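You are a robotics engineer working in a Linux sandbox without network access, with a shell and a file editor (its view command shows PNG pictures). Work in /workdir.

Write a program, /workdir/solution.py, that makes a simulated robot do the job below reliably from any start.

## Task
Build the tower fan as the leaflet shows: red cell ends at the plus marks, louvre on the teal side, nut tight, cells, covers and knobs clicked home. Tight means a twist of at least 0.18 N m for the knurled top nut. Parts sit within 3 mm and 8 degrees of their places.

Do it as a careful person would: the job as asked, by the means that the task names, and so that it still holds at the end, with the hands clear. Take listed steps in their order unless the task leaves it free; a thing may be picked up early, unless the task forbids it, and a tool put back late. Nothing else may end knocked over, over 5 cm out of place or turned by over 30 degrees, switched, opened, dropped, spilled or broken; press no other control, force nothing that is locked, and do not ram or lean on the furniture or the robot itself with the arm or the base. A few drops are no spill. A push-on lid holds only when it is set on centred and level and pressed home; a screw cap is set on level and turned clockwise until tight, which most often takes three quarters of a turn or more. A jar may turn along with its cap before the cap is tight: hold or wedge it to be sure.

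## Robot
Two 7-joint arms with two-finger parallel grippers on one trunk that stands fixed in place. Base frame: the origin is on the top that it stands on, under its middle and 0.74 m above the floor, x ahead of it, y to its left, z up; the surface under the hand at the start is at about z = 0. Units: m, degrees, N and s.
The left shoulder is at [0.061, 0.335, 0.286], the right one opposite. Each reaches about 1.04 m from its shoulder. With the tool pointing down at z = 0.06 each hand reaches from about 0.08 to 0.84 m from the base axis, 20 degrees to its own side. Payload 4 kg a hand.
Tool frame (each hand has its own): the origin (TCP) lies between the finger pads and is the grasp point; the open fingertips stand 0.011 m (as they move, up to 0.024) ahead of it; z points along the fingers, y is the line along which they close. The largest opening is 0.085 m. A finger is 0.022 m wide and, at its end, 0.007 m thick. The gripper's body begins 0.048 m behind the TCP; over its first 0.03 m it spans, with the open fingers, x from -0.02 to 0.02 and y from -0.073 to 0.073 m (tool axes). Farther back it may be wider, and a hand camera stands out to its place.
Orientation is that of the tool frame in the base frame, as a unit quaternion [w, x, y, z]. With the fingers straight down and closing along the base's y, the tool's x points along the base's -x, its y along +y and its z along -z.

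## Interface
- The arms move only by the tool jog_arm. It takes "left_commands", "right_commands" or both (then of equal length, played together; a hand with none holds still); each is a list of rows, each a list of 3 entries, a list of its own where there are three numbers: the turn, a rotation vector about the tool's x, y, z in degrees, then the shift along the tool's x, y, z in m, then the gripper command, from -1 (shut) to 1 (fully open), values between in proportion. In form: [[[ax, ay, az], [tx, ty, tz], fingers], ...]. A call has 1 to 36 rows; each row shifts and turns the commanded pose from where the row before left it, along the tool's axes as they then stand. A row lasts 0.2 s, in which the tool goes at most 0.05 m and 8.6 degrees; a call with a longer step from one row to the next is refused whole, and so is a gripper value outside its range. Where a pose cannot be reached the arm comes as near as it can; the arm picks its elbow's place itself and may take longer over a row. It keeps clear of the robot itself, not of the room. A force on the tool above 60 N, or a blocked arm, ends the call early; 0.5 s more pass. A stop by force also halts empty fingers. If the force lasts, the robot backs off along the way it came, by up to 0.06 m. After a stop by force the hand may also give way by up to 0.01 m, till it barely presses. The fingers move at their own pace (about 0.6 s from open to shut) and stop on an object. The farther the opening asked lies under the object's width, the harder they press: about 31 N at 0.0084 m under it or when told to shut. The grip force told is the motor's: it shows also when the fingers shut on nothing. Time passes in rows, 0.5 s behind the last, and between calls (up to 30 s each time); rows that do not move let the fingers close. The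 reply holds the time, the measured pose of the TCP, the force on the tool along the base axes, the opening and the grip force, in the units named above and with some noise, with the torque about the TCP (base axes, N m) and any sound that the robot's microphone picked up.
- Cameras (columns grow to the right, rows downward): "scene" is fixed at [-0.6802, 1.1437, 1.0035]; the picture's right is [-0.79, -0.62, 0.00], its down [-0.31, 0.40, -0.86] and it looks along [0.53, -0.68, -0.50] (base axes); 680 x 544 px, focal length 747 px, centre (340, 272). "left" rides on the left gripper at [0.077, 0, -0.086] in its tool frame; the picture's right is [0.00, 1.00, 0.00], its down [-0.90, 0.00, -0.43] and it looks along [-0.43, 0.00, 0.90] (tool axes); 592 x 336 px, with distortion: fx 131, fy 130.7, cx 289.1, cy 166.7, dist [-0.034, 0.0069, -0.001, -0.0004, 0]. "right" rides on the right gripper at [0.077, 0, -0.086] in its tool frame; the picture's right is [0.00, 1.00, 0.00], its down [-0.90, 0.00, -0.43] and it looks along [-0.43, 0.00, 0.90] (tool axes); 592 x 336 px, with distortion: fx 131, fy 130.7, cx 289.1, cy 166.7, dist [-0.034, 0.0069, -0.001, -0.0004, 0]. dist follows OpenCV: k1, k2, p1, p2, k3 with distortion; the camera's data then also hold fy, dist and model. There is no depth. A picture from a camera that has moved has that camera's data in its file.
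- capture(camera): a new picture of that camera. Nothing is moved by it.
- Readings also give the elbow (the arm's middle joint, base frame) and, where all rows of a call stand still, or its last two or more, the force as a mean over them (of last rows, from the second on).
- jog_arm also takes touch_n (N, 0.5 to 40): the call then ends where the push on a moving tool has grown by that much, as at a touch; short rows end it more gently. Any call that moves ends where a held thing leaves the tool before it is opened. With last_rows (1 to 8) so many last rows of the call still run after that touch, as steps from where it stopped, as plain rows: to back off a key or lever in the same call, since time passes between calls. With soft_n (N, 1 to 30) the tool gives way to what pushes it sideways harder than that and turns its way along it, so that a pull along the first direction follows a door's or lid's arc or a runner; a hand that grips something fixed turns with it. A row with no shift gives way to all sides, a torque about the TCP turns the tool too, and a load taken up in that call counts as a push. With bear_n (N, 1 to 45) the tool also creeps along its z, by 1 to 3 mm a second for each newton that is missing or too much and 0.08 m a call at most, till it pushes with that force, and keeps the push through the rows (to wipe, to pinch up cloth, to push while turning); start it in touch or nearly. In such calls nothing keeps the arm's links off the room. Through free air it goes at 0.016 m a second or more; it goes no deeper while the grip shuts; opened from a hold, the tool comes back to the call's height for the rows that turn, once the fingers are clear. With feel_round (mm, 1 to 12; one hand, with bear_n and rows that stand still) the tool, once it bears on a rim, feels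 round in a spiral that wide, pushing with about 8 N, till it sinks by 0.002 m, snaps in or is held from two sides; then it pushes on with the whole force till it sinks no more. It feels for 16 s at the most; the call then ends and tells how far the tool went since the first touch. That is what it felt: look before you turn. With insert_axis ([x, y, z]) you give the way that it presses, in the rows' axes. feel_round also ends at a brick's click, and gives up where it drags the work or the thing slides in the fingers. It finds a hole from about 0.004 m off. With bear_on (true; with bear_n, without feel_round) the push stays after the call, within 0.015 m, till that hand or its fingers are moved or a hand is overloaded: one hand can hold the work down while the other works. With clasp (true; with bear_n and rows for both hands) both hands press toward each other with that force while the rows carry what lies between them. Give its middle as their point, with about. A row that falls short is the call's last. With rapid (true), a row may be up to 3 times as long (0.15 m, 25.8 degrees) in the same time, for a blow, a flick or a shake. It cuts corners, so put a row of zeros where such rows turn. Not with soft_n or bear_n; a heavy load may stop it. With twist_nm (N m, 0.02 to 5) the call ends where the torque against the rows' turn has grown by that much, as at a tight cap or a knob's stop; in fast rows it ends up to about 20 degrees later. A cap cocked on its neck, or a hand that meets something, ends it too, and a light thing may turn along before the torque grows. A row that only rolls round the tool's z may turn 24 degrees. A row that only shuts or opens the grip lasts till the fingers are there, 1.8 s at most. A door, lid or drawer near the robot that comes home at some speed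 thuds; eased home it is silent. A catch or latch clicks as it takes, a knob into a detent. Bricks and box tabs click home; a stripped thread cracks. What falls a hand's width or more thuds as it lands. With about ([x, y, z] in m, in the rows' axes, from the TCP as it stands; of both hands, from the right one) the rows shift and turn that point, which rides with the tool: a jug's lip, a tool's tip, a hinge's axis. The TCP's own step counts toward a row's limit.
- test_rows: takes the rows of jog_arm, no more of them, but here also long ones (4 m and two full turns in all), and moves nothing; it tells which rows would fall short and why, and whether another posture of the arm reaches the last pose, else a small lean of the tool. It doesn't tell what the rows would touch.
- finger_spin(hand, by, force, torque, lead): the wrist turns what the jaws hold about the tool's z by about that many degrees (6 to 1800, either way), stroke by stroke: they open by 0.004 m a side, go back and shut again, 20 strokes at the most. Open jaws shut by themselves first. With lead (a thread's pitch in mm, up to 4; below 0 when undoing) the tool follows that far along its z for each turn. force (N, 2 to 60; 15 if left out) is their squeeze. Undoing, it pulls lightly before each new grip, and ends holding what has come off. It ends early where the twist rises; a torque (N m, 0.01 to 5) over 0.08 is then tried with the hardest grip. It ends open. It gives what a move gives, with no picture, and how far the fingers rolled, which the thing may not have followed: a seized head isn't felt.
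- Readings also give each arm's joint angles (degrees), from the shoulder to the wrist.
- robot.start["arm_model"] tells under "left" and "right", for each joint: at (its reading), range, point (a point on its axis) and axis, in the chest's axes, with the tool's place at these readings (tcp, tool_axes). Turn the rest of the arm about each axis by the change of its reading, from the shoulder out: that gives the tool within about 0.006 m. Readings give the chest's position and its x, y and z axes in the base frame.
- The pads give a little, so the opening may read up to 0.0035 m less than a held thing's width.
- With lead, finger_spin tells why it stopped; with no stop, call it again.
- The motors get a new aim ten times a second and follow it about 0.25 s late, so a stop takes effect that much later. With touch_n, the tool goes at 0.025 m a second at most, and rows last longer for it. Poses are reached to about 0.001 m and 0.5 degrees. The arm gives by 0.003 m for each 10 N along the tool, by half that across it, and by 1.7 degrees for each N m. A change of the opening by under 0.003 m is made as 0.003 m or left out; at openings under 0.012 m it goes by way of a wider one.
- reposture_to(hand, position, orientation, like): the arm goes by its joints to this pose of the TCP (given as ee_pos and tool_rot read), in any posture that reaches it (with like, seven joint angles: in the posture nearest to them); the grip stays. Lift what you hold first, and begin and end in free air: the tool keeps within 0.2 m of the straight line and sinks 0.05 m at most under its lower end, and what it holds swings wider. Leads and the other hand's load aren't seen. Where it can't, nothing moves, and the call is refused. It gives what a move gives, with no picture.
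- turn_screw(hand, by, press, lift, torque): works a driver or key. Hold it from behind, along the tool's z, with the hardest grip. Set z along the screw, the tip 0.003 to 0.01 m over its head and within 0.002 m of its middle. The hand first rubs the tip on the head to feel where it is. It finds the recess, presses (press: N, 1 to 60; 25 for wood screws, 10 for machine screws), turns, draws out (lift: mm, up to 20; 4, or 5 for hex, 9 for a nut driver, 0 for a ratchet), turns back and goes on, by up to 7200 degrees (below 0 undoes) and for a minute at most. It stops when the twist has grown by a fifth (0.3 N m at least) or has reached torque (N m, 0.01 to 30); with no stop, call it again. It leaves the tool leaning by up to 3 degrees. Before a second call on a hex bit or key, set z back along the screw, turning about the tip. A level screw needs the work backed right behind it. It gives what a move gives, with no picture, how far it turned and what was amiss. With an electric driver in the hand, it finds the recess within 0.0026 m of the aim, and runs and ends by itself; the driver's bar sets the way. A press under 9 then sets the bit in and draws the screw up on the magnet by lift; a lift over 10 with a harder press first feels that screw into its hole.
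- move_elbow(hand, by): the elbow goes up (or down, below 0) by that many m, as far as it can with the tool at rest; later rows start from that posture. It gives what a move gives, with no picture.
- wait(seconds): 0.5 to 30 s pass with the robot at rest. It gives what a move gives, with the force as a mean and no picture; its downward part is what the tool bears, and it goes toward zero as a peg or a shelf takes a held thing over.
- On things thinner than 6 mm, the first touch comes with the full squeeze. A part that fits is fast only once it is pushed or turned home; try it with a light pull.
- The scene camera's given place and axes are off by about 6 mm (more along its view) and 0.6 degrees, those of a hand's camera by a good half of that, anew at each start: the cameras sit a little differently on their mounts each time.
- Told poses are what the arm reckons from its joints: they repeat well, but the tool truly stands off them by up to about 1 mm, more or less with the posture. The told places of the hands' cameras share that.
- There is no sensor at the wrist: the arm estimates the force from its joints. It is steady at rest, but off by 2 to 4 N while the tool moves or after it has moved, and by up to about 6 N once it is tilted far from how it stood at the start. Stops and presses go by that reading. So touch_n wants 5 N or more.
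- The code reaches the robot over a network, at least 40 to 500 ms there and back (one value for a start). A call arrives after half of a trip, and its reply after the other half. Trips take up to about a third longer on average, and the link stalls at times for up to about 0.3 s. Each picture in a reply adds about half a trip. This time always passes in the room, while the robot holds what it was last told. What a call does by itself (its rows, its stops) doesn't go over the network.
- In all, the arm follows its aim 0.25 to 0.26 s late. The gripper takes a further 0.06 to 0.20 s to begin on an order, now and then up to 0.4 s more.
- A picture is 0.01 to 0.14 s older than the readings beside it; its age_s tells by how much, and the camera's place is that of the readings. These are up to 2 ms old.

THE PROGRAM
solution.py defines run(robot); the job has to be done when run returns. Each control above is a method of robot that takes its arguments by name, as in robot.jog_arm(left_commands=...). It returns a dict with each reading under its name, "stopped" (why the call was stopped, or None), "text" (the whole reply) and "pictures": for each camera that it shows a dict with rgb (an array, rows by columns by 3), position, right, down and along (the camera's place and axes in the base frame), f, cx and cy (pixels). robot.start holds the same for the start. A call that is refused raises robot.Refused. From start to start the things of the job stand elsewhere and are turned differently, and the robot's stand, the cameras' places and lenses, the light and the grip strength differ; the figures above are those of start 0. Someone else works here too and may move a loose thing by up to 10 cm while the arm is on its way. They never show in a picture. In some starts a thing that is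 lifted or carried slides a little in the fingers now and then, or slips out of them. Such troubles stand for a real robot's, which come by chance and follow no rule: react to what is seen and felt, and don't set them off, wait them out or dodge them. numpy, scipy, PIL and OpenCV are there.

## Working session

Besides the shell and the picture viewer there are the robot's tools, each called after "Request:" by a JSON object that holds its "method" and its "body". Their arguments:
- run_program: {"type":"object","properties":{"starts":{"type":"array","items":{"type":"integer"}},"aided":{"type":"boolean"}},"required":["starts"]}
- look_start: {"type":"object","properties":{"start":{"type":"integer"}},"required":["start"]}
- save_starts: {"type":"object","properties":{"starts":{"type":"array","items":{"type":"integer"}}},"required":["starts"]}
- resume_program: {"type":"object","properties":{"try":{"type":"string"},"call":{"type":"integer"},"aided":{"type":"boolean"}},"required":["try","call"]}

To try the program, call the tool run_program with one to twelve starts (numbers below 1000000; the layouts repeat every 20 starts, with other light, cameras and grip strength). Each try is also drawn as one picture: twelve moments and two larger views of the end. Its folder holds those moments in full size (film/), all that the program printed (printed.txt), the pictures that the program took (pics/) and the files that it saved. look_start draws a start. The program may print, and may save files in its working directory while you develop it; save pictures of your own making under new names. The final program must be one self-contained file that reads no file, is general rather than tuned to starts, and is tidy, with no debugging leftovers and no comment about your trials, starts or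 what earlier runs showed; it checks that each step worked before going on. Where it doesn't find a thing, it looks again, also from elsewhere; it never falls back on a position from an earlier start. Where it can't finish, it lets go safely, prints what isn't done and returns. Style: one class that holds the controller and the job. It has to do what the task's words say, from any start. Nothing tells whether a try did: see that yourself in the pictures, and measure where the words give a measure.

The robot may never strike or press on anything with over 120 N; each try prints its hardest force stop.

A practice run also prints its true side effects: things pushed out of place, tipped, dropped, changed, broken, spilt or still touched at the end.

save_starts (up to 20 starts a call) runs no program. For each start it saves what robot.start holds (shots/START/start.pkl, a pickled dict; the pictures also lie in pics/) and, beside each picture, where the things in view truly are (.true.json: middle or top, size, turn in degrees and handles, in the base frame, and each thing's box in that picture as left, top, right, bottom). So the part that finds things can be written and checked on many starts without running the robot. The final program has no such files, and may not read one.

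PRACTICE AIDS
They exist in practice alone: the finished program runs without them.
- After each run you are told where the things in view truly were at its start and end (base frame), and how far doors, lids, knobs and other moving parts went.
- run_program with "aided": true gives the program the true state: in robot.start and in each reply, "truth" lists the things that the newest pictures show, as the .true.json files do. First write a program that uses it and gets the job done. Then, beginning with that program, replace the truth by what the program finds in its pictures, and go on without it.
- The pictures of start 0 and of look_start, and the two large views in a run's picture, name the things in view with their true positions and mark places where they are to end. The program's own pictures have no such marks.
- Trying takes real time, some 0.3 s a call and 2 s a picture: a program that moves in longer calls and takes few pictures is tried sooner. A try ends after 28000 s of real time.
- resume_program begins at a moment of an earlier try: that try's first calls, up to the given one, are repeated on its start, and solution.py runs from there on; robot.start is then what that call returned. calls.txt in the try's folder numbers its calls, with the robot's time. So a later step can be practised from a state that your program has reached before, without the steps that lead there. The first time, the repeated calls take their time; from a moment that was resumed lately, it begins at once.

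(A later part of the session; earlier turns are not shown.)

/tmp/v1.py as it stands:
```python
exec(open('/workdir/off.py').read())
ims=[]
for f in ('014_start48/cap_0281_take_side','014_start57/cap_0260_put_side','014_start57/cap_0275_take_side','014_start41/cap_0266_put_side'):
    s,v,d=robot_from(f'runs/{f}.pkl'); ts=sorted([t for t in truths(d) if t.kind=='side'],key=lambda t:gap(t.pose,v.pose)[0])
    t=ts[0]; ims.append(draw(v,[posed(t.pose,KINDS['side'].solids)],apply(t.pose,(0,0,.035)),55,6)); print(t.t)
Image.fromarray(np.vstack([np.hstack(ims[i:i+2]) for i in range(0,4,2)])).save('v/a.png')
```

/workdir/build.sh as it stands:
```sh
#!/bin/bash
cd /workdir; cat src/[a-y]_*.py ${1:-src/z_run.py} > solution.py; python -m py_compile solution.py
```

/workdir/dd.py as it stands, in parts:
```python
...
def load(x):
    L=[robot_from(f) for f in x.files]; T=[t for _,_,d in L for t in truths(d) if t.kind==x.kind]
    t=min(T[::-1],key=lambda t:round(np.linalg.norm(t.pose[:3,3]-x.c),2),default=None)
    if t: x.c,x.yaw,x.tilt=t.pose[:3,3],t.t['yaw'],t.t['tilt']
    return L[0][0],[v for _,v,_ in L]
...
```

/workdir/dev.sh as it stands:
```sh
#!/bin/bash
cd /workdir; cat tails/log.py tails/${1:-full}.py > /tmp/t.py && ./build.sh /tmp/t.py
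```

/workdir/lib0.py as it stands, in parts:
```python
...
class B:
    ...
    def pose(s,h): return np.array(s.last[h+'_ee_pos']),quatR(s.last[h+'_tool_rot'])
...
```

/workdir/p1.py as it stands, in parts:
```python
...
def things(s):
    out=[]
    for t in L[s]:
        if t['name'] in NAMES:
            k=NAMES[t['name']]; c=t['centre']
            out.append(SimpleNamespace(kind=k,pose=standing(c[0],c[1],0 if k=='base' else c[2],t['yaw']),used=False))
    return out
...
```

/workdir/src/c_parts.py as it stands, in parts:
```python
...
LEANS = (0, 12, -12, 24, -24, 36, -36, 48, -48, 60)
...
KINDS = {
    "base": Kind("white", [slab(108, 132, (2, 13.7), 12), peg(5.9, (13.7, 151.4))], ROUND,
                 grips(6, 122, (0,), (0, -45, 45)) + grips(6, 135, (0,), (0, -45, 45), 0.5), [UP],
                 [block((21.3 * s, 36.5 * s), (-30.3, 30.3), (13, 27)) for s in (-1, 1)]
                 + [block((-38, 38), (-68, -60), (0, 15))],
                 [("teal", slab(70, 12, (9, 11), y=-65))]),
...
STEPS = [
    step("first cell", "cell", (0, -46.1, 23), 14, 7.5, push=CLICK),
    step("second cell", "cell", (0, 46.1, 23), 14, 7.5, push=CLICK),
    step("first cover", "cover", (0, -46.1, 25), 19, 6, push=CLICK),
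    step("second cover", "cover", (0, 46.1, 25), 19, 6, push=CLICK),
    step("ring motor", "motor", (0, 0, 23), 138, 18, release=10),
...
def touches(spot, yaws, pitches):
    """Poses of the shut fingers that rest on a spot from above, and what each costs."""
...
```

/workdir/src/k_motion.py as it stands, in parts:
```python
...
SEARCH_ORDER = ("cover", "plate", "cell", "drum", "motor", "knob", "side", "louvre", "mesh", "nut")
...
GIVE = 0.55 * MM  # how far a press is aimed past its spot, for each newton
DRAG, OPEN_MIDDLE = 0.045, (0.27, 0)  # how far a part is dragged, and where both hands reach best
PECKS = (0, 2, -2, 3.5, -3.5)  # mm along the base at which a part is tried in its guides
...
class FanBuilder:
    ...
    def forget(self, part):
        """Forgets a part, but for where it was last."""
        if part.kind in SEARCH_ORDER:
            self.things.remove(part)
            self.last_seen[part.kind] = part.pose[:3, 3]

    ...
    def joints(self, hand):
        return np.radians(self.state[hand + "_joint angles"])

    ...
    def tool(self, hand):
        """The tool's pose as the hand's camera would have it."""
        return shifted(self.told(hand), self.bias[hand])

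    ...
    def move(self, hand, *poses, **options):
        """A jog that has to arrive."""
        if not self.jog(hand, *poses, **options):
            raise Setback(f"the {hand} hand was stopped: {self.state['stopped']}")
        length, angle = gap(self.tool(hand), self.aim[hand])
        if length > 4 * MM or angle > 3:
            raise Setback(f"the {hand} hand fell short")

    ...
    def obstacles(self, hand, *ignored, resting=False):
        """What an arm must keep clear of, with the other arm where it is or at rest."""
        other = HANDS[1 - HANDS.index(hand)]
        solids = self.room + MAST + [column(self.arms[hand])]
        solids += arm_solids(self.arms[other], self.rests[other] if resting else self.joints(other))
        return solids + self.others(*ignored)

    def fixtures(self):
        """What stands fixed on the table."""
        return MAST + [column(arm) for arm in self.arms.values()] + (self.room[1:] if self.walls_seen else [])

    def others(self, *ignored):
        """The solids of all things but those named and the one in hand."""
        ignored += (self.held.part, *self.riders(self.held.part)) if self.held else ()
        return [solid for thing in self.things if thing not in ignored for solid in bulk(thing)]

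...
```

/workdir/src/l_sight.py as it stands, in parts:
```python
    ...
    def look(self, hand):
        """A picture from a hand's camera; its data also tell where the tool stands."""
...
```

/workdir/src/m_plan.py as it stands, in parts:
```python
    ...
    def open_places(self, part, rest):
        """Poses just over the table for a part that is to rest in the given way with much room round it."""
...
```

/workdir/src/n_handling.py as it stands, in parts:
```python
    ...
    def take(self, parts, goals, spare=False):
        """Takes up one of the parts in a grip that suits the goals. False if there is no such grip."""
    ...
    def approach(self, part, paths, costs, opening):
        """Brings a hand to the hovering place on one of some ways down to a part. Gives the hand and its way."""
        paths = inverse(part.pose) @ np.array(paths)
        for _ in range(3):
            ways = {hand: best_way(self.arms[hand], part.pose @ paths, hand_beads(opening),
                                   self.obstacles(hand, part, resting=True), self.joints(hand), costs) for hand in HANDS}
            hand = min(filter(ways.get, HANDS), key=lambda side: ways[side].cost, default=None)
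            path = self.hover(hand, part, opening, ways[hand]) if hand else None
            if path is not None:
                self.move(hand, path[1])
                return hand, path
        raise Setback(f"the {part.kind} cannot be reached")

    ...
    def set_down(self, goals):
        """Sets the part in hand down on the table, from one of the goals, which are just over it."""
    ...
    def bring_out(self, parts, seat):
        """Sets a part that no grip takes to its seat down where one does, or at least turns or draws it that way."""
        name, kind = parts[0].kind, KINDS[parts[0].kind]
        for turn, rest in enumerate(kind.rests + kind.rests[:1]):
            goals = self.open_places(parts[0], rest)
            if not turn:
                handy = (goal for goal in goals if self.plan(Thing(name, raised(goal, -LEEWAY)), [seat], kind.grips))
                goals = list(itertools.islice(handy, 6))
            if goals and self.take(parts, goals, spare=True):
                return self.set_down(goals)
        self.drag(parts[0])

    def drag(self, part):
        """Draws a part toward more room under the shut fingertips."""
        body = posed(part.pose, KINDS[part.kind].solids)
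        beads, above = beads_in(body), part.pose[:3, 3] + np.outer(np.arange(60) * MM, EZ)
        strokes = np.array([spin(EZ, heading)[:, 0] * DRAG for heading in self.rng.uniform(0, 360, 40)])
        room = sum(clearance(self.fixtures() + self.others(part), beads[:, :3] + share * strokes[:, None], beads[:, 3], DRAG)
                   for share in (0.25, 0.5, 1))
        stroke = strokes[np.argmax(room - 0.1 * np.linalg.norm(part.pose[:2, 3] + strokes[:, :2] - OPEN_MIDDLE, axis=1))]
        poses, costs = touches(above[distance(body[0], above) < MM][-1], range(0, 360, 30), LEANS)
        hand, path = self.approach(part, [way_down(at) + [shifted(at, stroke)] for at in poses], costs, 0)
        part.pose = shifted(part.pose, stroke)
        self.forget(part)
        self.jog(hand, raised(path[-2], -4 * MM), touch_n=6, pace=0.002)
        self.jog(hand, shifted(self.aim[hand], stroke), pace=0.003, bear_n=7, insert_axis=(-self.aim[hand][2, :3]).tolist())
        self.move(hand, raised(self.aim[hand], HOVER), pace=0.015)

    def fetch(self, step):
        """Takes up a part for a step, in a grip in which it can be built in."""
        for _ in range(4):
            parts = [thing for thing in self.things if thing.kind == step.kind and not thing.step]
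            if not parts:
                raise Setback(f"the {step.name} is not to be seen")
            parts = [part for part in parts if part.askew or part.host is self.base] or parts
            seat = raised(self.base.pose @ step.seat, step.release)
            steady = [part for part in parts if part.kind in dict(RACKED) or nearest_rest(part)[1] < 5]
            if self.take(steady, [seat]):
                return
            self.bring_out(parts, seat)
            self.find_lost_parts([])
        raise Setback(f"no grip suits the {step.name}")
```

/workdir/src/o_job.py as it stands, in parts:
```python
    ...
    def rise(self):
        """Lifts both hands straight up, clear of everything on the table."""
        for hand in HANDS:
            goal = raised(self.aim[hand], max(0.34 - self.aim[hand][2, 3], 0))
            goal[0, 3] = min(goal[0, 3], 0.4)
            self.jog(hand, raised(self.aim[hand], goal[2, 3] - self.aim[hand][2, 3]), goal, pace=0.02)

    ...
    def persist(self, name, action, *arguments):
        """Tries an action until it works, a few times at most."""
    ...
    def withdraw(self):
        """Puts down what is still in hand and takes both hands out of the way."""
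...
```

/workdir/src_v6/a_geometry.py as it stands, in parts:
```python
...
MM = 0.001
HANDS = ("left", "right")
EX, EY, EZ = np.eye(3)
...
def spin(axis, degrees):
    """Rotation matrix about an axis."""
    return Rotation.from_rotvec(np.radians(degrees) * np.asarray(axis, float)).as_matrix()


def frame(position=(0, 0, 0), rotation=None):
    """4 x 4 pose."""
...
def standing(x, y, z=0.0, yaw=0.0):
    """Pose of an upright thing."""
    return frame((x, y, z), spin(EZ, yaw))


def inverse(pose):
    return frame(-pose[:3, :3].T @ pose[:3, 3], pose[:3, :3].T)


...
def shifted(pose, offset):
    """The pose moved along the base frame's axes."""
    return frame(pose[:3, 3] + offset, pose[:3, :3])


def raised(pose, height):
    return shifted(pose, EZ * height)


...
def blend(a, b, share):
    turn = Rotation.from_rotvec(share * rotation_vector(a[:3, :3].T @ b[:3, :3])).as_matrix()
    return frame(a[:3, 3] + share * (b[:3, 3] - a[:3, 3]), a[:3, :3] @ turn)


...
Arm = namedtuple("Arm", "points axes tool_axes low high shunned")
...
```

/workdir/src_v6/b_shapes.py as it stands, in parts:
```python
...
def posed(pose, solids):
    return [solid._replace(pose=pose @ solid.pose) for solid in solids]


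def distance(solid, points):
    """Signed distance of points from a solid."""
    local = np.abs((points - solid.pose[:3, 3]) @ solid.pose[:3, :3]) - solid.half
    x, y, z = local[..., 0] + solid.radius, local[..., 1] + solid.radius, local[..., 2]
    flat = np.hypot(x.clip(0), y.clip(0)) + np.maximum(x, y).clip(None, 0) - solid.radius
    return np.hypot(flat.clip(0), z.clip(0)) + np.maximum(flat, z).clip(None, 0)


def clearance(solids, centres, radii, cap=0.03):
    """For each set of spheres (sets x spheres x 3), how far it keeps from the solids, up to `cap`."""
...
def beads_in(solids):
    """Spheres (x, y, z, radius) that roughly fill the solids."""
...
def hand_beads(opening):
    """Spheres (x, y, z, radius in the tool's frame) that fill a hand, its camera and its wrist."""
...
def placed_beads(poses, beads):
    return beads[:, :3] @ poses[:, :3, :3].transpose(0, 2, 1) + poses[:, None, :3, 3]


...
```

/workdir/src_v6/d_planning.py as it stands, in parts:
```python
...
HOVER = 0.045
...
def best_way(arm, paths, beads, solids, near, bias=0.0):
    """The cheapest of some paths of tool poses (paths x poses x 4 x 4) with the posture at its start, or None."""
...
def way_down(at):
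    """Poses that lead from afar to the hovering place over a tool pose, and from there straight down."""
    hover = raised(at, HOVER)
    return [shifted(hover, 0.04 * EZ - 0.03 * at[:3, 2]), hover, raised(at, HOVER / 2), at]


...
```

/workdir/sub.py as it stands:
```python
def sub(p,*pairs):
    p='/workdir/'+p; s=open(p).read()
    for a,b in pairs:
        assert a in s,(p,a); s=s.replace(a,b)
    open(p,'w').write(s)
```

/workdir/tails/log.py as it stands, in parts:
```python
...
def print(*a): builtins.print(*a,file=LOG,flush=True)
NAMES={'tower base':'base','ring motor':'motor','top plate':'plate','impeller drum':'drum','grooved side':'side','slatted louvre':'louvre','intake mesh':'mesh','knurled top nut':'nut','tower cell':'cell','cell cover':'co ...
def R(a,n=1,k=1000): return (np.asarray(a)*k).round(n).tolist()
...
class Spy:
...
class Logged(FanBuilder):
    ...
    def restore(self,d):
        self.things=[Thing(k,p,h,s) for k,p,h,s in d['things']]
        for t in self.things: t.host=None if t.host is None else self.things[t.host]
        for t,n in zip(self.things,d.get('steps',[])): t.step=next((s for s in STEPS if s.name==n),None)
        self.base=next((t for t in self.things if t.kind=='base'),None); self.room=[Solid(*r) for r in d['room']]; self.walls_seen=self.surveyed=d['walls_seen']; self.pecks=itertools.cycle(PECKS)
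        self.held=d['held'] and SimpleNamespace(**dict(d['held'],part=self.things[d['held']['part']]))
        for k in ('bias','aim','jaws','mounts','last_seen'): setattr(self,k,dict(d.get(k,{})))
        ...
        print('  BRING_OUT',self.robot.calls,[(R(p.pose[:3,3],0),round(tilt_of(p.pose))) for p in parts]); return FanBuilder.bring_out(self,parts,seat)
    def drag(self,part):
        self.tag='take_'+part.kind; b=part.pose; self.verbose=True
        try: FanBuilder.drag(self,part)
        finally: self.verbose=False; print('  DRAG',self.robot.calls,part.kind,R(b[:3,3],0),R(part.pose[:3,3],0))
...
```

```bash
cd /workdir && sed -n 408,416p runs/023_start131/calls.txt | cut -c1-150; cat > tails/r1.py <<'EOF'
def run(robot):
    d=pickle.load(open('/workdir/runs/023_start131/cap_0411_close.pkl','rb')) if os.path.exists('/workdir/runs/023_start131/cap_0411_close.pkl') else None
    print('have',d is not None, list(robot.start))
EOF
python - <<'EOF'
import pickle
d=pickle.load(open('/workdir/runs/023_start131/cap_0411_close.pkl','rb'))
print(d.keys())
print([ (t['name'],t['centre'],t['yaw'],t['tilt']) for t in d['truth']])
EOF
cat off.py
```

```text
408 929.0 s jog_arm
409 930.9 s jog_arm
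410 932.0 s jog_arm
411 932.4 s capture
412 934.7 s jog_arm
413 937.9 s jog_arm
414 957.8 s jog_arm
415 959.1 s jog_arm
416 960.8 s jog_arm
dict_keys(['position', 'right', 'down', 'along', 'f', 'cx', 'cy', 'fy', 'dist', 'model', 'age_s', 'rgb', 'truth', 'read', 'hand', 'tag', 'mount', 'things', 'steps', 'room', 'walls_seen', 'held', 'bias', 'aim', 'jaws', 'last_seen', 'mounts', 'arms'])
[('tower base', [0.216, -0.205, 0.076], -8.0, 0), ('ring motor', [0.216, -0.205, 0.023], 46.0, 0), ('top plate', [0.066, -0.214, 0.011], 141.0, 0), ('impeller drum', [0.215, -0.205, 0.08], -61.0, 0), ('impeller drum', [0.216, -0.205, 0.048], -55.0, 0), ('impeller drum', [0.216, -0.205, 0.112], 35.0, 0), ('grooved side', [0.245, -0.209, 0.073], -8.0, 0), ('grooved side', [0.212, -0.451, 0.017], 77.0, 90), ('slatted louvre', [0.28, -0.508, 0.065], -99.0, 3), ('intake mesh', [0.327, -0.516, 0.065], -99.0, 3), ('knurled top nut', [0.213, -0.423, 0.01], 67.0, 0), ('cell cover', [0.223, -0.16, 0.025], 172.0, 0), ('fluted knob', [0.089, -0.534, 0.007], -125.0, 0), ('tower cell', [0.209, -0.251, 0.023], -8.0, 0), ('cell cover', [0.209, -0.251, 0.025], -8.0, 0), ('fluted knob', [0.193, -0.654, 0.007], 51.0, 0)]
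import sys,time,pickle,glob,os
for f in sorted(glob.glob('/workdir/src/[a-j]_*.py')): exec(compile(open(f).read(),f,'exec'))
from PIL import Image
from dev import tile
NAMES={'tower base':'base','ring motor':'motor','top plate':'plate','impeller drum':'drum','grooved side':'side','slatted louvre':'louvre','intake mesh':'mesh','knurled top nut':'nut','tower cell':'cell','cell cover':'cover','fluted knob':'knob','slotted block':'rack'}
def R(a,n=1,k=1000): return (np.asarray(a)*k).round(n).tolist()
def loadv(f,mounts=None):
    d=pickle.load(open(f,'rb')); h=d['hand']; rd=d['read']; S=list(MAST)
    for o in HANDS: S+=arm_solids(Arm(*d['arms'][o][:5],[]),np.radians(rd[o+'_joint angles']))[:3 if o==h else None]
    m=mounts[h] if mounts else d['mount']
    return make_view(h,d,m,rd[h+'_gripper_width'],S),d
def truths(d):
    t=d['truth']; t=t['things'] if isinstance(t,dict) else t
    return [SimpleNamespace(kind=NAMES[u['name']],t=u,pose=standing(*u['centre'][:2],u['centre'][2]-(0.076 if 'base' in u['name'] else 0),u['yaw'])) for u in t if u['name'] in NAMES]
def draw(view,sets,centre=None,size=50,zoom=4,others=()):
    c=project(view,centre if centre is not None else sets[0][0].pose[:3,3]); x0,y0=int(c[0]-size),int(c[1]-size)
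    M=np.array([[zoom,0,(-x0+.5)*zoom-.5],[0,zoom,(-y0+.5)*zoom-.5]],float)
    im=cv2.warpAffine(view.image,M,(2*size*zoom,)*2,flags=cv2.INTER_CUBIC).clip(0,255).astype(np.uint8)
    for S,col in zip(sets,[(255,0,255),(255,255,0),(0,255,255)]*9):
        p,_,rim=visible_outline(view,S,list(others))
        for q,r in zip(project(view,p)@M[:,:2].T+M[:,2],rim): cv2.circle(im,(int(q[0]*16),int(q[1]*16)),12 if r else 6,col,-1,cv2.LINE_AA,4)
    return im
def cal(run,tags=('spin',)):
    V=[loadv(f,{h:np.zeros(6) for h in HANDS}) for f in sorted(glob.glob(run+'/cap*.pkl')) if any(t in f for t in tags)]
    out={}
    for h in HANDS:
        vs=[v for v,d in V if v.hand==h]; b=[t for v,d in V if v.hand==h for t in truths(d) if t.kind=='base'][-1]
        B=KINDS['base'].solids
        m,p,s=fit_mount(vs,B,b.pose,posed(b.pose,KINDS['base'].extras)); out[h]=(m,p,s,b.pose)
    return out

def mounts(run):
    f=run+'/mounts.pk'
    if not os.path.exists(f): o=cal(run,('spin','survey') if '010' in run or '009' in run else ('survey','take_base')); pickle.dump({h:o[h][0] for h in HANDS},open(f,'wb'))
    return pickle.load(open(f,'rb'))
def alltruth(V):
    out=[]
    for v,d in V:
        for t in truths(d):
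            if not any(u.kind==t.kind and gap(u.pose,t.pose)[0]<0.004 for u in out): out.append(t)
    return out

def robot_from(f):
    """FanBuilder with the state stored in a capture."""
    src=''.join(open(g).read() for g in sorted(glob.glob('/workdir/src/[k-y]_*.py')))
    if 'FanBuilder' not in globals(): exec(compile(src,'cls','exec'),globals())
    d=pickle.load(open(f,'rb')); s=FanBuilder.__new__(FanBuilder); s.state=d.get('read'); s.arms={h:Arm(*a[:5],[]) for h,a in d['arms'].items()}
    s.things=[Thing(k,p,h,e) for k,p,h,e in d['things']]
    for t in s.things: t.host=None if t.host is None else s.things[t.host]
    for t,n in zip(s.things,d.get('steps',[])): t.step=next((x for x in STEPS if x.name==n),None)
    s.base=next((t for t in s.things if t.kind=='base'),None); s.room=[Solid(*r) for r in d['room']]; s.walls_seen=d['walls_seen']
    s.held=d['held'] and SimpleNamespace(**dict(d['held'],part=s.things[d['held']['part']]))
    for k in ('bias','aim','jaws','mounts','last_seen'): setattr(s,k,dict(d.get(k,{})))
    s.rng=np.random.default_rng(0); s.rests={h:s.rest_posture(h) for h in HANDS}
    if 'hand' not in d: return s,None,d
    s.robot=SimpleNamespace(capture=lambda camera:dict(pictures={camera:d}))
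    return s,s.look(d['hand']),d
```

```bash
cd /workdir && ./dev.sh && export OMP_NUM_THREADS=1 && C=3 python v1.py 60 4 "023_start131/cap_0402@[213,-440,15]" "023_start131/cap_0406@[213,-440,15]" "023_start131/cap_0411@[213,-440,15]"; cat v1.py | head -30
```

```text
exec(open('/workdir/off.py').read())
# v1.py size zoom files... : crops round the base/held part, with the model
size,zoom=int(sys.argv[1]),int(sys.argv[2]); ims=[]
for f in sys.argv[3:]:
    f,_,c=f.partition('@'); s,v,d=robot_from(glob.glob('runs/'+f+'*')[0])
    c=np.array(eval(c))*MM if c else apply(s.base.pose,[0,0,.02])
    ims.append(draw(v,[],c,size,zoom))
tile(ims,min(int(os.environ.get('C',4)),len(ims)),'v/a.png')
```

View /workdir/v/a.png

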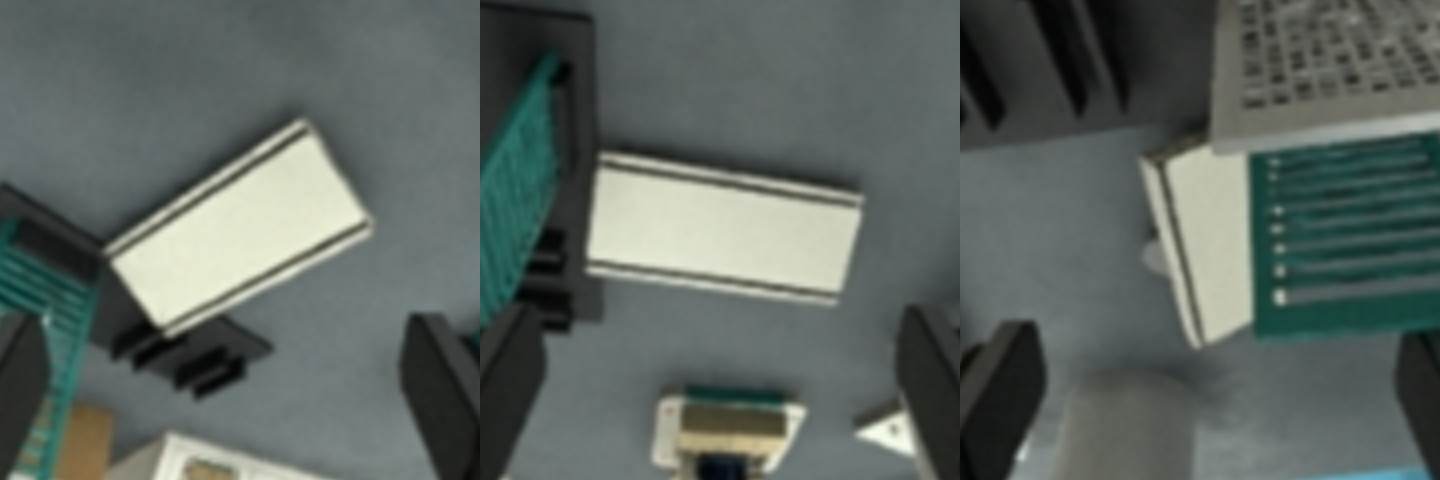

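```bash
cd /workdir && cat > mkres.py <<'EOF'
# mkres.py CAP step_index : tail that resumes the job from the state in a capture
import sys,pickle,base64,glob,zlib
f=glob.glob('runs/'+sys.argv[1]+'*')[0]; d=pickle.load(open(f,'rb'))
d={k:v for k,v in d.items() if k in('things','steps','room','walls_seen','held','bias','aim','jaws','last_seen','mounts','arms')}
b=base64.b64encode(zlib.compress(pickle.dumps(d))).decode()
pre=sys.argv[3] if len(sys.argv)>3 else 'pass'
open('tails/res.py','w').write(f'''
import base64,zlib
D=pickle.loads(zlib.decompress(base64.b64decode("{b}")))
def run(robot):
    global arm_from_model
    arms=iter([Arm(*D['arms'][h][:5],[]) for h in HANDS]); arm_from_model=lambda *a: next(arms)
    spy=Spy(robot); spy.start=dict(robot.start); spy.start.setdefault('arm_model',dict(left=0,right=0)); spy.start.update({{k:v for k,v in robot.wait(seconds=0.5).items() if k!='arm_model'}})
    s=Logged(spy); s.restore(D); s.roomy=s.base.pose; s.aim={{h:s.tool(h) for h in HANDS}}
    try:
        {pre}
        for st in STEPS[{sys.argv[2]}]: s.persist(st.name,s.build_in,st)
        s.withdraw(); print('END',s.robot.calls,s.state['clock'])
    except Exception: print(traceback.format_exc())
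''')
EOF
python mkres.py 023_start131/cap_0411 9:10 "s.rise(); s.find_lost_parts([])" && ./dev.sh res
```

```text
(no output)
```

Request:
{"method": "resume_program", "body": {"try": "023_start131", "call": 411, "aided": true}}

```text
start 131: the program ran to its end; ended at 1538 s after 231 calls; force stops 0; side effects: none; picture: runs/024_start131/film.png
truly, at the start (base frame, m): tower base middle [0.215, -0.206, 0.076], turned -9.0 degrees; ring motor middle [0.081, 0.202, 0.009], turned -4.0 degrees; top plate middle [0.066, -0.214, 0.011], turned 141.0 degrees; impeller drum middle [0.334, -0.187, 0.016], turned -23.0 degrees; impeller drum middle [0.111, 0.053, 0.016], turned -122.0 degrees; impeller drum middle [0.359, 0.274, 0.016], turned 104.0 degrees; grooved side middle [0.321, -0.382, 0.065], turned 81.0 degrees; grooved side middle [0.313, -0.431, 0.065], turned -99.0 degrees; slatted louvre middle [0.28, -0.508, 0.065], turned -99.0 degrees; intake mesh middle [0.327, -0.516, 0.065], turned -99.0 degrees; knurled top nut middle [0.213, -0.424, 0.01], turned 67.0 degrees; tower cell middle [0.164, -0.068, 0.009], turned -152.0 degrees; cell cover middle [0.191, 0.296, 0.011], turned 23.0 degrees; fluted knob middle [0.089, -0.534, 0.007], turned -125.0 degrees; tower cell middle [0.314, 0.0, 0.009], turned 134.0 degrees; cell cover middle [0.181, 0.184, 0.011], turned -67.0 degrees
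truly, at the end (base frame, m): tower base middle [0.216, -0.205, 0.076], turned -8.0 degrees; ring motor middle [0.216, -0.205, 0.023], turned 46.0 degrees; top plate middle [0.066, -0.214, 0.011], turned 141.0 degrees; impeller drum middle [0.215, -0.205, 0.08], turned -61.0 degrees; impeller drum middle [0.216, -0.205, 0.048], turned -55.0 degrees; impeller drum middle [0.216, -0.205, 0.112], turned 35.0 degrees; grooved side middle [0.245, -0.209, 0.073], turned -8.0 degrees; grooved side middle [0.187, -0.201, 0.073], turned 171.0 degrees; slatted louvre middle [0.275, -0.507, 0.065], turned -99.0 degrees; intake mesh middle [0.327, -0.516, 0.065], turned -99.0 degrees; knurled top nut middle [0.213, -0.418, 0.01], turned 68.0 degrees; cell cover middle [0.223, -0.16, 0.025], turned 172.0 degrees; fluted knob middle [0.089, -0.534, 0.007], turned -125.0 degrees; cell cover middle [0.209, -0.251, 0.025], turned -8.0 degrees; fluted knob middle [0.193, -0.654, 0.007], turned 51.0 degrees; carton of louvres middle [0.543, -0.475, 0.085], turned -89.0 degrees
```

```bash
cd /workdir && cut -c1-210 runs/024_start131/log.txt | head -50
```

```text
  INSPECT 27 side [308.0, -401.0, 73.0] sup 0.99 ([213.0, -450.0, 18.0], 'err [0.5, 0.5, 1.2] yaw 0.4 tilt 90.0/90')
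  INSPECT 58 side [213.0, -450.0, 18.0] sup 1.16 ([212.0, -451.0, 18.0], 'err [0.3, 0.3, 0.9] yaw 0.7 tilt 90.2/90')
  things base(216,-205) rack(309,-457) louvre(280,-509) mesh(327,-516) plate(65,-213) knob(89,-535) knob(193,-654) nut(213,-423) side(212,-451,t90) MISSING []
== second side call 58 clock 1064.6 cpu 33
  BRING_OUT 58 [([212.0, -451.0, 18.0], 90)]
  # 59 jog_arm {} [330.9, -499.4, 399.1] z None F [-0.2, -1.7, -2.6] Tz 0.01 w 0.0852 | 
  # 60 jog_arm {} [330.2, 499.5, 400.1] z None F [0.1, -1.7, -0.1] Tz 0.07 w 0.0 | 
  # 61 jog_arm {} [396.6, 150.3, 306.5] z None F [4.1, -0.1, -0.3] Tz 0.09 w 0.0 | 
  # 62 jog_arm {} [186.4, -401.9, 191.5] z None F [4.1, 1.3, -1.1] Tz -0.05 w 0.0 | 
  # 63 reposture_to {'hand': 'left'} [183.3, -403.0, 194.6] z None F [3.8, 0.0, -0.4] Tz -0.16 w 0.0 | 
  # 64 jog_arm {} [219.4, -438.5, 161.5] z None F [2.4, 0.8, -0.2] Tz 0.23 w 0.0 | 
  # 65 jog_arm {} [213.8, -449.7, 94.7] z None F [3.1, -0.6, 0.1] Tz -0.18 w 0.0 | 
  aim 66 side [0.86] [] moved [-0.1, 0.5, -0.0] err [0.2, 0.8, 0.9] yaw 0.9 tilt 90.2/90
  # 67 jog_arm {} [212.5, -449.4, 95.3] z None F [2.0, 0.3, -0.6] Tz 0.09 w 0.0 | 
  # 68 jog_arm {'touch_n': 6} [212.6, -450.7, 48.6] z None F [2.4, -3.4, 3.1] Tz -0.09 w 0.0 | 
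  # 69 jog_arm {'bear_n': 7} [172.3, -471.4, 30.0] z None F [3.5, -0.6, 0.7] Tz 0.01 w 0.0 | 
  # 70 jog_arm {} [172.9, -471.6, 74.8] z None F [4.4, -0.7, -1.3] Tz -0.19 w 0.0 | 
  DRAG 70 side [212.0, -451.0, 18.0] [173.0, -472.0, 18.0]
  INSPECT 104 side [173.0, -472.0, 10.0] sup 1.09 ([211.0, -448.0, 18.0], 'err [0.9, 0.1, 0.5] yaw 0.2 tilt 90.0/90')
  things base(216,-205) rack(309,-457) louvre(280,-509) mesh(327,-516) plate(65,-213) knob(89,-535) knob(193,-654) nut(213,-423) side(211,-448,t90) MISSING []
  BRING_OUT 104 [([211.0, -448.0, 18.0], 90)]
  # 105 jog_arm {} [327.1, 502.6, 397.2] z None F [0.1, -2.4, -0.9] Tz 0.09 w 0.0852 | 
  # 106 reposture_to {'hand': 'left'} [329.9, 499.8, 400.1] z None F [-0.1, -2.3, 0.3] Tz 0.19 w 0.0852 | 
  # 107 jog_arm {} [216.5, -522.1, 340.7] z None F [1.5, -0.4, -3.0] Tz 0.03 w 0.0 | 
  # 108 jog_arm {} [209.9, -459.8, 163.2] z None F [0.8, -0.9, -1.7] Tz 0.22 w 0.0 | 
  # 109 jog_arm {} [209.4, -447.6, 95.7] z None F [0.9, -0.1, -1.6] Tz 0.17 w 0.0 | 
  aim 110 side [0.84] [] moved [-0.0, 0.0, 0.2] err [0.8, 0.1, 0.7] yaw 0.2 tilt 90.0/90
  # 111 jog_arm {} [210.2, -448.3, 95.7] z None F [0.5, 0.4, -2.1] Tz 0.19 w 0.0 | 
  # 112 jog_arm {'touch_n': 6} [210.7, -447.9, 50.0] z None F [0.1, -0.3, -0.1] Tz 0.18 w 0.0 |  TOUCH
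  # 113 jog_arm {'bear_n': 7} [178.8, -480.0, 33.5] z None F [1.0, 0.3, -1.3] Tz 0.24 w 0.0 | 
  # 114 jog_arm {} [178.6, -479.4, 79.3] z None F [1.1, -1.3, -3.8] Tz 0.09 w 0.0 | 
  DRAG 114 side [211.0, -448.0, 18.0] [178.0, -479.0, 18.0]
  INSPECT 142 side [178.0, -479.0, 10.0] sup 1.07 ([207.0, -454.0, 16.0], 'err [0.3, -0.3, 0.6] yaw 0.3 tilt 90.1/90')
  things base(216,-205) rack(309,-457) louvre(280,-509) mesh(327,-516) plate(65,-213) knob(89,-535) knob(193,-654) nut(213,-423) side(207,-454,t90) MISSING []
  BRING_OUT 142 [([207.0, -454.0, 16.0], 90)]
  aim 147 side [0.83] [] moved [0.3, -0.2, 0.1] err [0.7, -0.4, 0.6] yaw 0.2 tilt 90.1/90
  grasp right pitch 22 / -66 [208.0, -454.0, 16.0] w 54.0 70.0 cost 2.7
  # 157 jog_arm {'touch_n': 7} [283.6, -8.1, 26.5] z 5.8 F [0.4, -1.1, 0.9] Tz 0.13 w 0.054 |  TOUCH
  set down side [270.0, 30.0, 5.0] err [25.0, 239.0, -68.0] yaw -55.4 tilt 90.0/0
  INSPECT 188 side [270.0, 30.0, 10.0] sup 1.22 ([269.0, 29.0, 5.0], 'err [0.3, -0.1, 0.0] yaw -45.6 tilt 90.0/90')
  things base(216,-205) rack(309,-457) louvre(280,-509) mesh(327,-516) plate(65,-213) knob(89,-535) knob(193,-654) nut(213,-423) side(269,29,t90) MISSING []
  aim 194 side [0.88] [] moved [0.7, -0.7, 0.1] err [1.0, -0.8, 0.1] yaw -32.3 tilt 90.0/90
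  grasp right pitch 44 / -46 [270.0, 28.0, 5.0] w 54.0 70.0 cost 4.4
  hold 204 [0.7, 0.69] 0.67 moved [1.1, 0.5, -0.1] [-0.2, -0.3, 0.2] err [1.3, -0.3, 0.1] yaw -0.4 tilt 0.5/1 | nominal [0.5, 0.4, 0.9] yaw -0.4 tilt 0.3/1
  tower 204 0.68 moved [0.6, -0.5, 0.4] err [0.6, -0.9, 0.1] yaw -0.2 tilt 0.0/0
  hold 207 [0.64, 0.65] 0.56 moved [2.3, 0.2, -1.2] [-0.1, 1.0, 0.0] err [3.8, -1.2, 0.2] yaw -0.4 tilt 1.1/0 | nominal [1.4, -0.6, 1.0] yaw -0.4 tilt 0.5/0
  tower 207 0.64 moved [0.2, -0.2, 0.2] err [0.8, -1.1, 0.3] yaw -0.3 tilt 0.0/0
  home 73.3
  # 209 jog_arm {} [203.6, -203.5, 148.2] z 92.2 F [0.1, -0.3, -2.6] Tz -0.19 w 0.054 | 
  # 210 jog_arm {'touch_n': 8} [203.3, -203.7, 143.1] z 87.1 F [0.9, 0.0, -1.9] Tz -0.28 w 0.054 |  TOUCH
```

```bash
cd /workdir && cat > tails/x4.py <<'EOF'
def run(robot):
    s=Logged(Spy(robot))
    try:
        s.rise(); s.persist('looking round',s.get_bearings)
        jog=s.jog; F=[7]
        def j2(hand,*p,**k):
            if 'bear_n' in k: k['bear_n']=F[0]
            return jog(hand,*p,**k)
        s.jog=j2
        for kind in ('side','louvre'):
            part=[t for t in s.things if t.kind==kind][0]
            goals=s.open_places(part,KINDS[kind].rests[1 if kind=='side' else 0])
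            if s.take([part],goals): s.set_down(goals)
        parts=[t for t in s.things if t.kind in SEARCH_ORDER and not t.host]
        seen=Counter()
        for part in parts:
            seen[part.kind]+=1
            if seen[part.kind]>1: continue
            for f in (7,14):
                F[0]=f; b=part.pose
                try: s.drag(part)
                except Setback as e: print('setback',e); s.rise(); break
                hand='left' if s.aim['left'][2,3]<s.aim['right'][2,3] else 'right'
                s.move(hand,raised(s.aim[hand],.05),rest=2); s.look(hand)
                c=[t for t in s.truth if NAMES.get(t['name'])==part.kind]; c.sort(key=lambda t:np.linalg.norm(t['centre']-part.pose[:3,3]))
                print('RESULT',part.kind,f,'wanted',R(part.pose[:3,3]-b[:3,3],0),'got',c and (R(c[0]['centre']-b[:3,3],0),c[0]['tilt']))
                s.things.append(part); s.rise()
                if not c: break
                if part.kind in('side','louvre'): part.pose=frame(c[0]['centre'],b[:3,:3])
                else: part.pose=standing(*c[0]['centre'],c[0]['yaw'])
        print('END')
    except Exception: print(traceback.format_exc())
EOF
./dev.sh x4
```

```text
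(no output)
```

Request:
{"method": "run_program", "body": {"starts": [1,3], "aided": true}}

```text
start 1: the program ran to its end; ended at 180 s after 71 calls; force stops 0; side effects: none; picture: runs/025_start1/film.png
truly, at the start (base frame, m): tower base middle [0.074, -0.168, 0.076], turned -153.0 degrees; ring motor middle [0.324, -0.15, 0.009], turned -136.0 degrees; top plate middle [0.325, -0.528, 0.011], turned 105.0 degrees; impeller drum middle [0.24, -0.17, 0.016], turned 32.0 degrees; impeller drum middle [0.08, -0.027, 0.016], turned -89.0 degrees; impeller drum middle [0.35, 0.228, 0.016], turned 168.0 degrees; grooved side middle [0.333, -0.268, 0.065], turned 77.0 degrees; grooved side middle [0.321, -0.317, 0.065], turned -103.0 degrees; slatted louvre middle [0.282, -0.391, 0.065], turned -103.0 degrees; intake mesh middle [0.328, -0.402, 0.065], turned -103.0 degrees; knurled top nut middle [0.216, -0.273, 0.01], turned -161.0 degrees; tower cell middle [0.143, 0.027, 0.009], turned 124.0 degrees; cell cover middle [0.141, 0.159, 0.011], turned -16.0 degrees; tower cell middle [0.327, 0.101, 0.009], turned 76.0 degrees; cell cover middle [0.243, 0.302, 0.011], turned -68.0 degrees; fluted knob middle [0.177, -0.506, 0.007], turned -78.0 degrees
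truly, at the end (base frame, m): tower base middle [0.074, -0.168, 0.076], turned -153.0 degrees; ring motor middle [0.324, -0.15, 0.009], turned -136.0 degrees; top plate middle [0.325, -0.528, 0.011], turned 105.0 degrees; impeller drum middle [0.24, -0.17, 0.016], turned 32.0 degrees; impeller drum middle [0.08, -0.027, 0.016], turned -89.0 degrees; impeller drum middle [0.35, 0.228, 0.016], turned 168.0 degrees; grooved side middle [0.185, 0.053, 0.014], turned 1.0 degrees; grooved side middle [0.321, -0.317, 0.065], turned -103.0 degrees; slatted louvre middle [0.282, -0.391, 0.065], turned -103.0 degrees; intake mesh middle [0.328, -0.402, 0.065], turned -103.0 degrees; knurled top nut middle [0.216, -0.273, 0.01], turned -161.0 degrees; tower cell middle [0.143, 0.027, 0.009], turned 124.0 degrees; cell cover middle [0.141, 0.159, 0.011], turned -16.0 degrees; tower cell middle [0.327, 0.101, 0.009], turned 76.0 degrees; cell cover middle [0.243, 0.302, 0.011], turned -68.0 degrees; tower fan leaflet middle [0.549, -0.036, 0.133], turned -86.0 degrees

start 3: the program ran to its end; ended at 540 s after 229 calls; force stops 0; side effects: none; picture: runs/025_start3/film.png
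truly, at the start (base frame, m): tower base middle [0.333, -0.246, 0.076], turned 179.0 degrees; ring motor middle [0.353, -0.04, 0.009], turned -158.0 degrees; top plate middle [0.18, -0.319, 0.011], turned 9.0 degrees; impeller drum middle [0.213, -0.221, 0.016], turned 39.0 degrees; impeller drum middle [0.26, 0.084, 0.016], turned 115.0 degrees; impeller drum middle [0.126, -0.078, 0.016], turned -84.0 degrees; grooved side middle [0.31, -0.367, 0.065], turned 108.0 degrees; grooved side middle [0.326, -0.415, 0.065], turned -72.0 degrees; slatted louvre middle [0.331, -0.498, 0.065], turned -72.0 degrees; intake mesh middle [0.377, -0.483, 0.065], turned -72.0 degrees; tower cell middle [0.272, -0.066, 0.009], turned 5.0 degrees; cell cover middle [0.105, 0.128, 0.011], turned 114.0 degrees; fluted knob middle [0.209, -0.581, 0.007], turned -178.0 degrees; tower cell middle [0.219, 0.032, 0.009], turned 178.0 degrees; cell cover middle [0.351, 0.172, 0.011], turned 97.0 degrees; fluted knob middle [0.315, -0.692, 0.007], turned -148.0 degrees
truly, at the end (base frame, m): tower base middle [0.333, -0.246, 0.076], turned 179.0 degrees; ring motor middle [0.356, -0.039, 0.009], turned -159.0 degrees; top plate middle [0.18, -0.319, 0.011], turned 9.0 degrees; impeller drum middle [0.213, -0.221, 0.016], turned 39.0 degrees; impeller drum middle [0.293, 0.091, 0.02], turned 100.0 degrees; impeller drum middle [0.126, -0.078, 0.016], turned -84.0 degrees; grooved side middle [0.214, 0.21, 0.005], turned -150.0 degrees; grooved side middle [0.326, -0.415, 0.065], turned -72.0 degrees; slatted louvre middle [0.345, 0.301, 0.002], turned 119.0 degrees; intake mesh middle [0.377, -0.483, 0.065], turned -72.0 degrees; knurled top nut middle [0.15, -0.469, 0.01], turned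 -52.0 degrees; tower cell middle [0.269, -0.059, 0.009], turned 11.0 degrees; cell cover middle [0.105, 0.128, 0.011], turned 114.0 degrees; tower cell middle [0.219, 0.032, 0.009], turned 178.0 degrees; cell cover middle [0.35, 0.169, 0.011], turned 98.0 degrees; fluted knob middle [0.315, -0.692, 0.007], turned -148.0 degrees
```

```bash
cd /workdir && tail -12 runs/025_start1/log.txt | cut -c1-200; grep -E "RESULT|bear_n|touch_n': 6|setback|Error" runs/025_start3/log.txt | cut -c1-130
```

```text
  File "solution.py", line 2254, in j2
    return jog(hand,*p,**k)
  File "solution.py", line 1357, in jog
    if self.order("jog_arm", **{hand + "_commands": rows[first:first + 36]}, **options)["stopped"]:
       ~~~~~~~~~~^^^^^^^^^^^^^^^^^^^^^^^^^^^^^^^^^^^^^^^^^^^^^^^^^^^^^^^^^^^^^^^^^^^^^^
  File "solution.py", line 2164, in order
    try: r=FanBuilder.order(self,control,**a)
           ~~~~~~~~~~~~~~~~^^^^^^^^^^^^^^^^^^
  File "solution.py", line 1314, in order
    raise self.lost(hold.part, "has left the fingers")
<run_path>.Setback: the side has left the fingers

  # 104 jog_arm {'touch_n': 6} [210.4, 208.4, 33.7] z None F [-0.5, -1.7, 4.9] Tz 0.03 w 0.0 | 
  # 105 jog_arm {'bear_n': 7} [216.7, 252.8, 33.5] z None F [-0.8, -3.0, 7.5] Tz 0.1 w 0.0 | 
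RESULT side 7 wanted [7.0, 45.0, 0.0] got ([1.0, 0.0, -0.0], 90)
  # 115 jog_arm {'touch_n': 6} [209.6, 208.8, 33.7] z None F [0.0, -0.6, 2.0] Tz -0.01 w 0.0 |  TOUCH
  # 116 jog_arm {'bear_n': 14} [177.2, 178.1, 24.4] z None F [-0.6, -1.0, 2.5] Tz 0.04 w 0.0 | 
RESULT side 14 wanted [-33.0, -30.0, 0.0] got ([4.0, 1.0, 0.0], 90)
  # 126 jog_arm {'touch_n': 6} [346.0, 305.9, 28.4] z None F [1.1, -0.9, 2.2] Tz 0.04 w 0.0 | 
  # 127 jog_arm {'bear_n': 7} [310.4, 325.2, 25.3] z None F [4.0, -4.1, 4.9] Tz 0.1 w 0.0 | 
setback the right hand fell short
  # 136 jog_arm {'touch_n': 6} [351.0, 172.6, 45.1] z None F [1.7, -0.2, 1.4] Tz 0.01 w 0.0 |  TOUCH
  # 137 jog_arm {'bear_n': 7} [342.4, 130.4, 45.4] z None F [1.0, 2.5, 5.1] Tz 0.09 w 0.0 | 
setback the right hand fell short
setback the left hand fell short
  # 152 jog_arm {'touch_n': 6} [271.3, -66.2, 41.7] z None F [2.3, -0.2, 1.2] Tz -0.04 w 0.0 |  TOUCH
  # 153 jog_arm {'bear_n': 7} [227.2, -68.8, 39.2] z None F [-0.6, 0.6, -0.5] Tz -0.13 w 0.0 | 
RESULT cell 7 wanted [-45.0, -3.0, -0.0] got ([-1.0, -1.0, 0.0], 0)
  # 163 jog_arm {'touch_n': 6} [271.4, -66.7, 41.6] z None F [1.2, 1.0, -0.9] Tz 0.04 w 0.0 |  TOUCH
  # 164 jog_arm {'bear_n': 14} [226.7, -62.7, 41.0] z None F [-1.9, 5.4, 12.9] Tz 0.12 w 0.0 | 
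setback the left hand fell short
  # 173 jog_arm {'touch_n': 6} [259.8, 83.8, 55.7] z None F [0.1, -0.5, 0.1] Tz 0.04 w 0.0 |  TOUCH
  # 174 jog_arm {'bear_n': 7} [301.3, 102.7, 52.2] z None F [1.4, 1.0, 1.8] Tz 0.07 w 0.0 | 
RESULT drum 7 wanted [41.0, 19.0, 0.0] got ([-0.0, -0.0, 0.0], 0)
  # 184 jog_arm {'touch_n': 6} [259.2, 83.8, 55.7] z None F [1.0, 1.0, 1.4] Tz 0.09 w 0.0 |  TOUCH
  # 185 jog_arm {'bear_n': 14} [303.8, 98.6, 54.2] z None F [2.6, 0.5, 5.5] Tz 0.1 w 0.0 | 
setback the left hand fell short
  # 194 jog_arm {'touch_n': 6} [206.2, -576.4, 39.5] z None F [-0.6, -0.8, 1.7] Tz -0.04 w 0.0 |  TOUCH
  # 195 jog_arm {'bear_n': 7} [206.9, -535.9, 25.5] z None F [-2.6, -8.6, 7.8] Tz 0.08 w 0.0 | 
setback the right hand fell short
setback the nut is not where it was
  # 212 jog_arm {'touch_n': 6} [352.7, -38.0, 41.7] z None F [0.2, 0.0, 0.0] Tz 0.08 w 0.0 |  TOUCH
  # 213 jog_arm {'bear_n': 7} [310.8, -22.4, 29.0] z None F [0.8, 1.0, 0.2] Tz 0.2 w 0.0 | 
RESULT motor 7 wanted [-42.0, 16.0, 0.0] got ([-1.0, -1.0, 0.0], 0)
  # 223 jog_arm {'touch_n': 6} [352.4, -39.8, 42.2] z None F [0.4, 1.7, 0.9] Tz 0.17 w 0.0 |  TOUCH
  # 224 jog_arm {'bear_n': 14} [310.6, -21.9, 27.3] z None F [0.5, -0.4, 0.6] Tz 0.16 w 0.0 | 
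RESULT motor 14 wanted [-41.0, 19.0, 0.0] got ([4.0, 0.0, 0.0], 0)
```

```bash
cd /workdir && python - <<'EOF'
import re
from sub import sub
s=open('src/n_handling.py').read()
a=s.index("    def drag(self, part):"); b=s.index("    def fetch(self, step):")
new='''    def nudge(self, part):
        """Pushes a loose part toward more room with the shut fingertips."""
        body, fingers = posed(part.pose, KINDS[part.kind].solids), hand_beads(0)
        beads, around = beads_in(body), self.fixtures() + self.others(part)
        paths, costs = [], []
        for heading in self.rng.uniform(0, 20) + np.arange(0, 360, 20):
            along = spin(EZ, heading)[:, 0]
            ahead = beads[:, :3] + np.outer((0.3, 0.6, 1), NUDGE * along)[:, None]
            room = clearance(around, ahead, np.zeros(len(beads)), NUDGE).mean()
            behind = part.pose[:3, 3] - np.outer(np.arange(100) * MM, along)
            start = behind[distance(body[0], behind) > 15 * MM][0]
            start[2] = max(start[2] - 6 * MM, 1.5 * MM)
            for at, cost in zip(*touches(start, heading + np.array([90, 270]), LEANS[:7])):
                if clearance(body, placed_beads(np.array(way_down(at)), fingers), fingers[:, 3]).min() > 2 * MM:
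                    paths.append(way_down(at) + [shifted(at, NUDGE * along)])
                    costs.append(cost - 100 * room + 10 * np.linalg.norm((start + NUDGE * along)[:2] - OPEN_MIDDLE))
        hand, path = self.approach(part, paths, costs, 0)
        self.forget(part)
        self.jog(hand, path[-2], touch_n=6, pace=0.004)
        self.jog(hand, shifted(self.aim[hand], path[-1][:3, 3] - path[-2][:3, 3]), touch_n=10, pace=0.004)
        self.jog(hand, blend(self.aim[hand], path[-2], 0.2))
        self.move(hand, raised(self.aim[hand], HOVER), pace=0.015)

'''
open('src/n_handling.py','w').write(s[:a]+new+s[b:])
sub('src/n_handling.py',("        self.drag(parts[0])\n","        if not parts[0].host:\n            self.nudge(parts[0])\n"),
    ("sets a part","sets a part") if False else ('or at least turns or draws it that way','or at least turns or pushes it that way'),
    ("        paths = inverse(part.pose) @ np.array(paths)\n","        paths = inverse(part.pose) @ np.reshape(paths, (len(paths), -1, 4, 4)) if paths else []\n"))
sub('src/k_motion.py',("DRAG, OPEN_MIDDLE = 0.045, (0.27, 0)  # how far a part is dragged, and where both hands reach best","NUDGE, OPEN_MIDDLE = 0.05, (0.27, 0)  # the stroke that pushes a part, and where both hands reach best"))
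sub('src/n_handling.py',("        paths = inverse(part.pose) @ np.reshape(paths, (len(paths), -1, 4, 4)) if paths else []\n        for _ in range(3):\n",
 "        paths = [inverse(part.pose) @ path for path in paths]\n        for _ in range(3):\n"),
 ("""            ways = {hand: best_way(self.arms[hand], part.pose @ paths, hand_beads(opening),
                                   self.obstacles(hand, part, resting=True), self.joints(hand), costs) for hand in HANDS}
""","""            ways = {hand: best_way(self.arms[hand], [part.pose @ path for path in paths], hand_beads(opening),
                                   self.obstacles(hand, part, resting=True), self.joints(hand), costs)
                    for hand in HANDS}
"""))
sub('tails/log.py',("def drag(self,part):","def nudge(self,part):"),("FanBuilder.drag(self,part)","FanBuilder.nudge(self,part)"),("'  DRAG'","'  NUDGE'"))
sub('tails/x4.py',("for f in (7,14):","for f in (7,):"),("try: s.drag(part)","try: s.nudge(part)"),("part.pose[:3,3]-b[:3,3],0),'got'","s.aim[hand][:3,3]-b[:3,3],0),'got'"),("            if s.take([part],goals): s.set_down(goals)\n","""            try:
                if s.take([part],goals): s.set_down(goals)
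            except Setback as e: print('setback',e); s.rise()
"""))
EOF
./dev.sh x4
```

```text
(no output)
```

Request:
{"method": "run_program", "body": {"starts": [3], "aided": true}}

```text
start 3: the program ran to its end; ended at 480 s after 218 calls; force stops 0; side effects: none; picture: runs/026_start3/film.png
truly, at the start (base frame, m): tower base middle [0.333, -0.246, 0.076], turned 179.0 degrees; ring motor middle [0.353, -0.04, 0.009], turned -158.0 degrees; top plate middle [0.18, -0.319, 0.011], turned 9.0 degrees; impeller drum middle [0.213, -0.221, 0.016], turned 39.0 degrees; impeller drum middle [0.26, 0.084, 0.016], turned 115.0 degrees; impeller drum middle [0.126, -0.078, 0.016], turned -84.0 degrees; grooved side middle [0.31, -0.367, 0.065], turned 108.0 degrees; grooved side middle [0.326, -0.415, 0.065], turned -72.0 degrees; slatted louvre middle [0.331, -0.498, 0.065], turned -72.0 degrees; intake mesh middle [0.377, -0.483, 0.065], turned -72.0 degrees; tower cell middle [0.272, -0.066, 0.009], turned 5.0 degrees; cell cover middle [0.105, 0.128, 0.011], turned 114.0 degrees; fluted knob middle [0.209, -0.581, 0.007], turned -178.0 degrees; tower cell middle [0.219, 0.032, 0.009], turned 178.0 degrees; cell cover middle [0.351, 0.172, 0.011], turned 97.0 degrees; fluted knob middle [0.315, -0.692, 0.007], turned -148.0 degrees
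truly, at the end (base frame, m): tower base middle [0.333, -0.246, 0.076], turned 179.0 degrees; ring motor middle [0.366, -0.084, 0.009], turned -150.0 degrees; top plate middle [0.204, -0.359, 0.011], turned 17.0 degrees; impeller drum middle [0.213, -0.221, 0.016], turned 39.0 degrees; impeller drum middle [0.241, 0.127, 0.016], turned 125.0 degrees; impeller drum middle [0.126, -0.078, 0.016], turned -84.0 degrees; grooved side middle [0.262, 0.315, 0.005], turned 125.0 degrees; grooved side middle [0.326, -0.415, 0.065], turned -72.0 degrees; slatted louvre middle [0.376, 0.06, 0.002], turned 179.0 degrees; intake mesh middle [0.377, -0.483, 0.065], turned -72.0 degrees; knurled top nut middle [0.193, -0.453, 0.01], turned -55.0 degrees; tower cell middle [0.265, -0.048, 0.009], turned 6.0 degrees; cell cover middle [0.105, 0.128, 0.011], turned 114.0 degrees; fluted knob middle [0.22, -0.537, 0.007], turned 174.0 degrees; tower cell middle [0.219, 0.032, 0.009], turned 178.0 degrees; cell cover middle [0.366, 0.203, 0.011], turned 108.0 degrees
```

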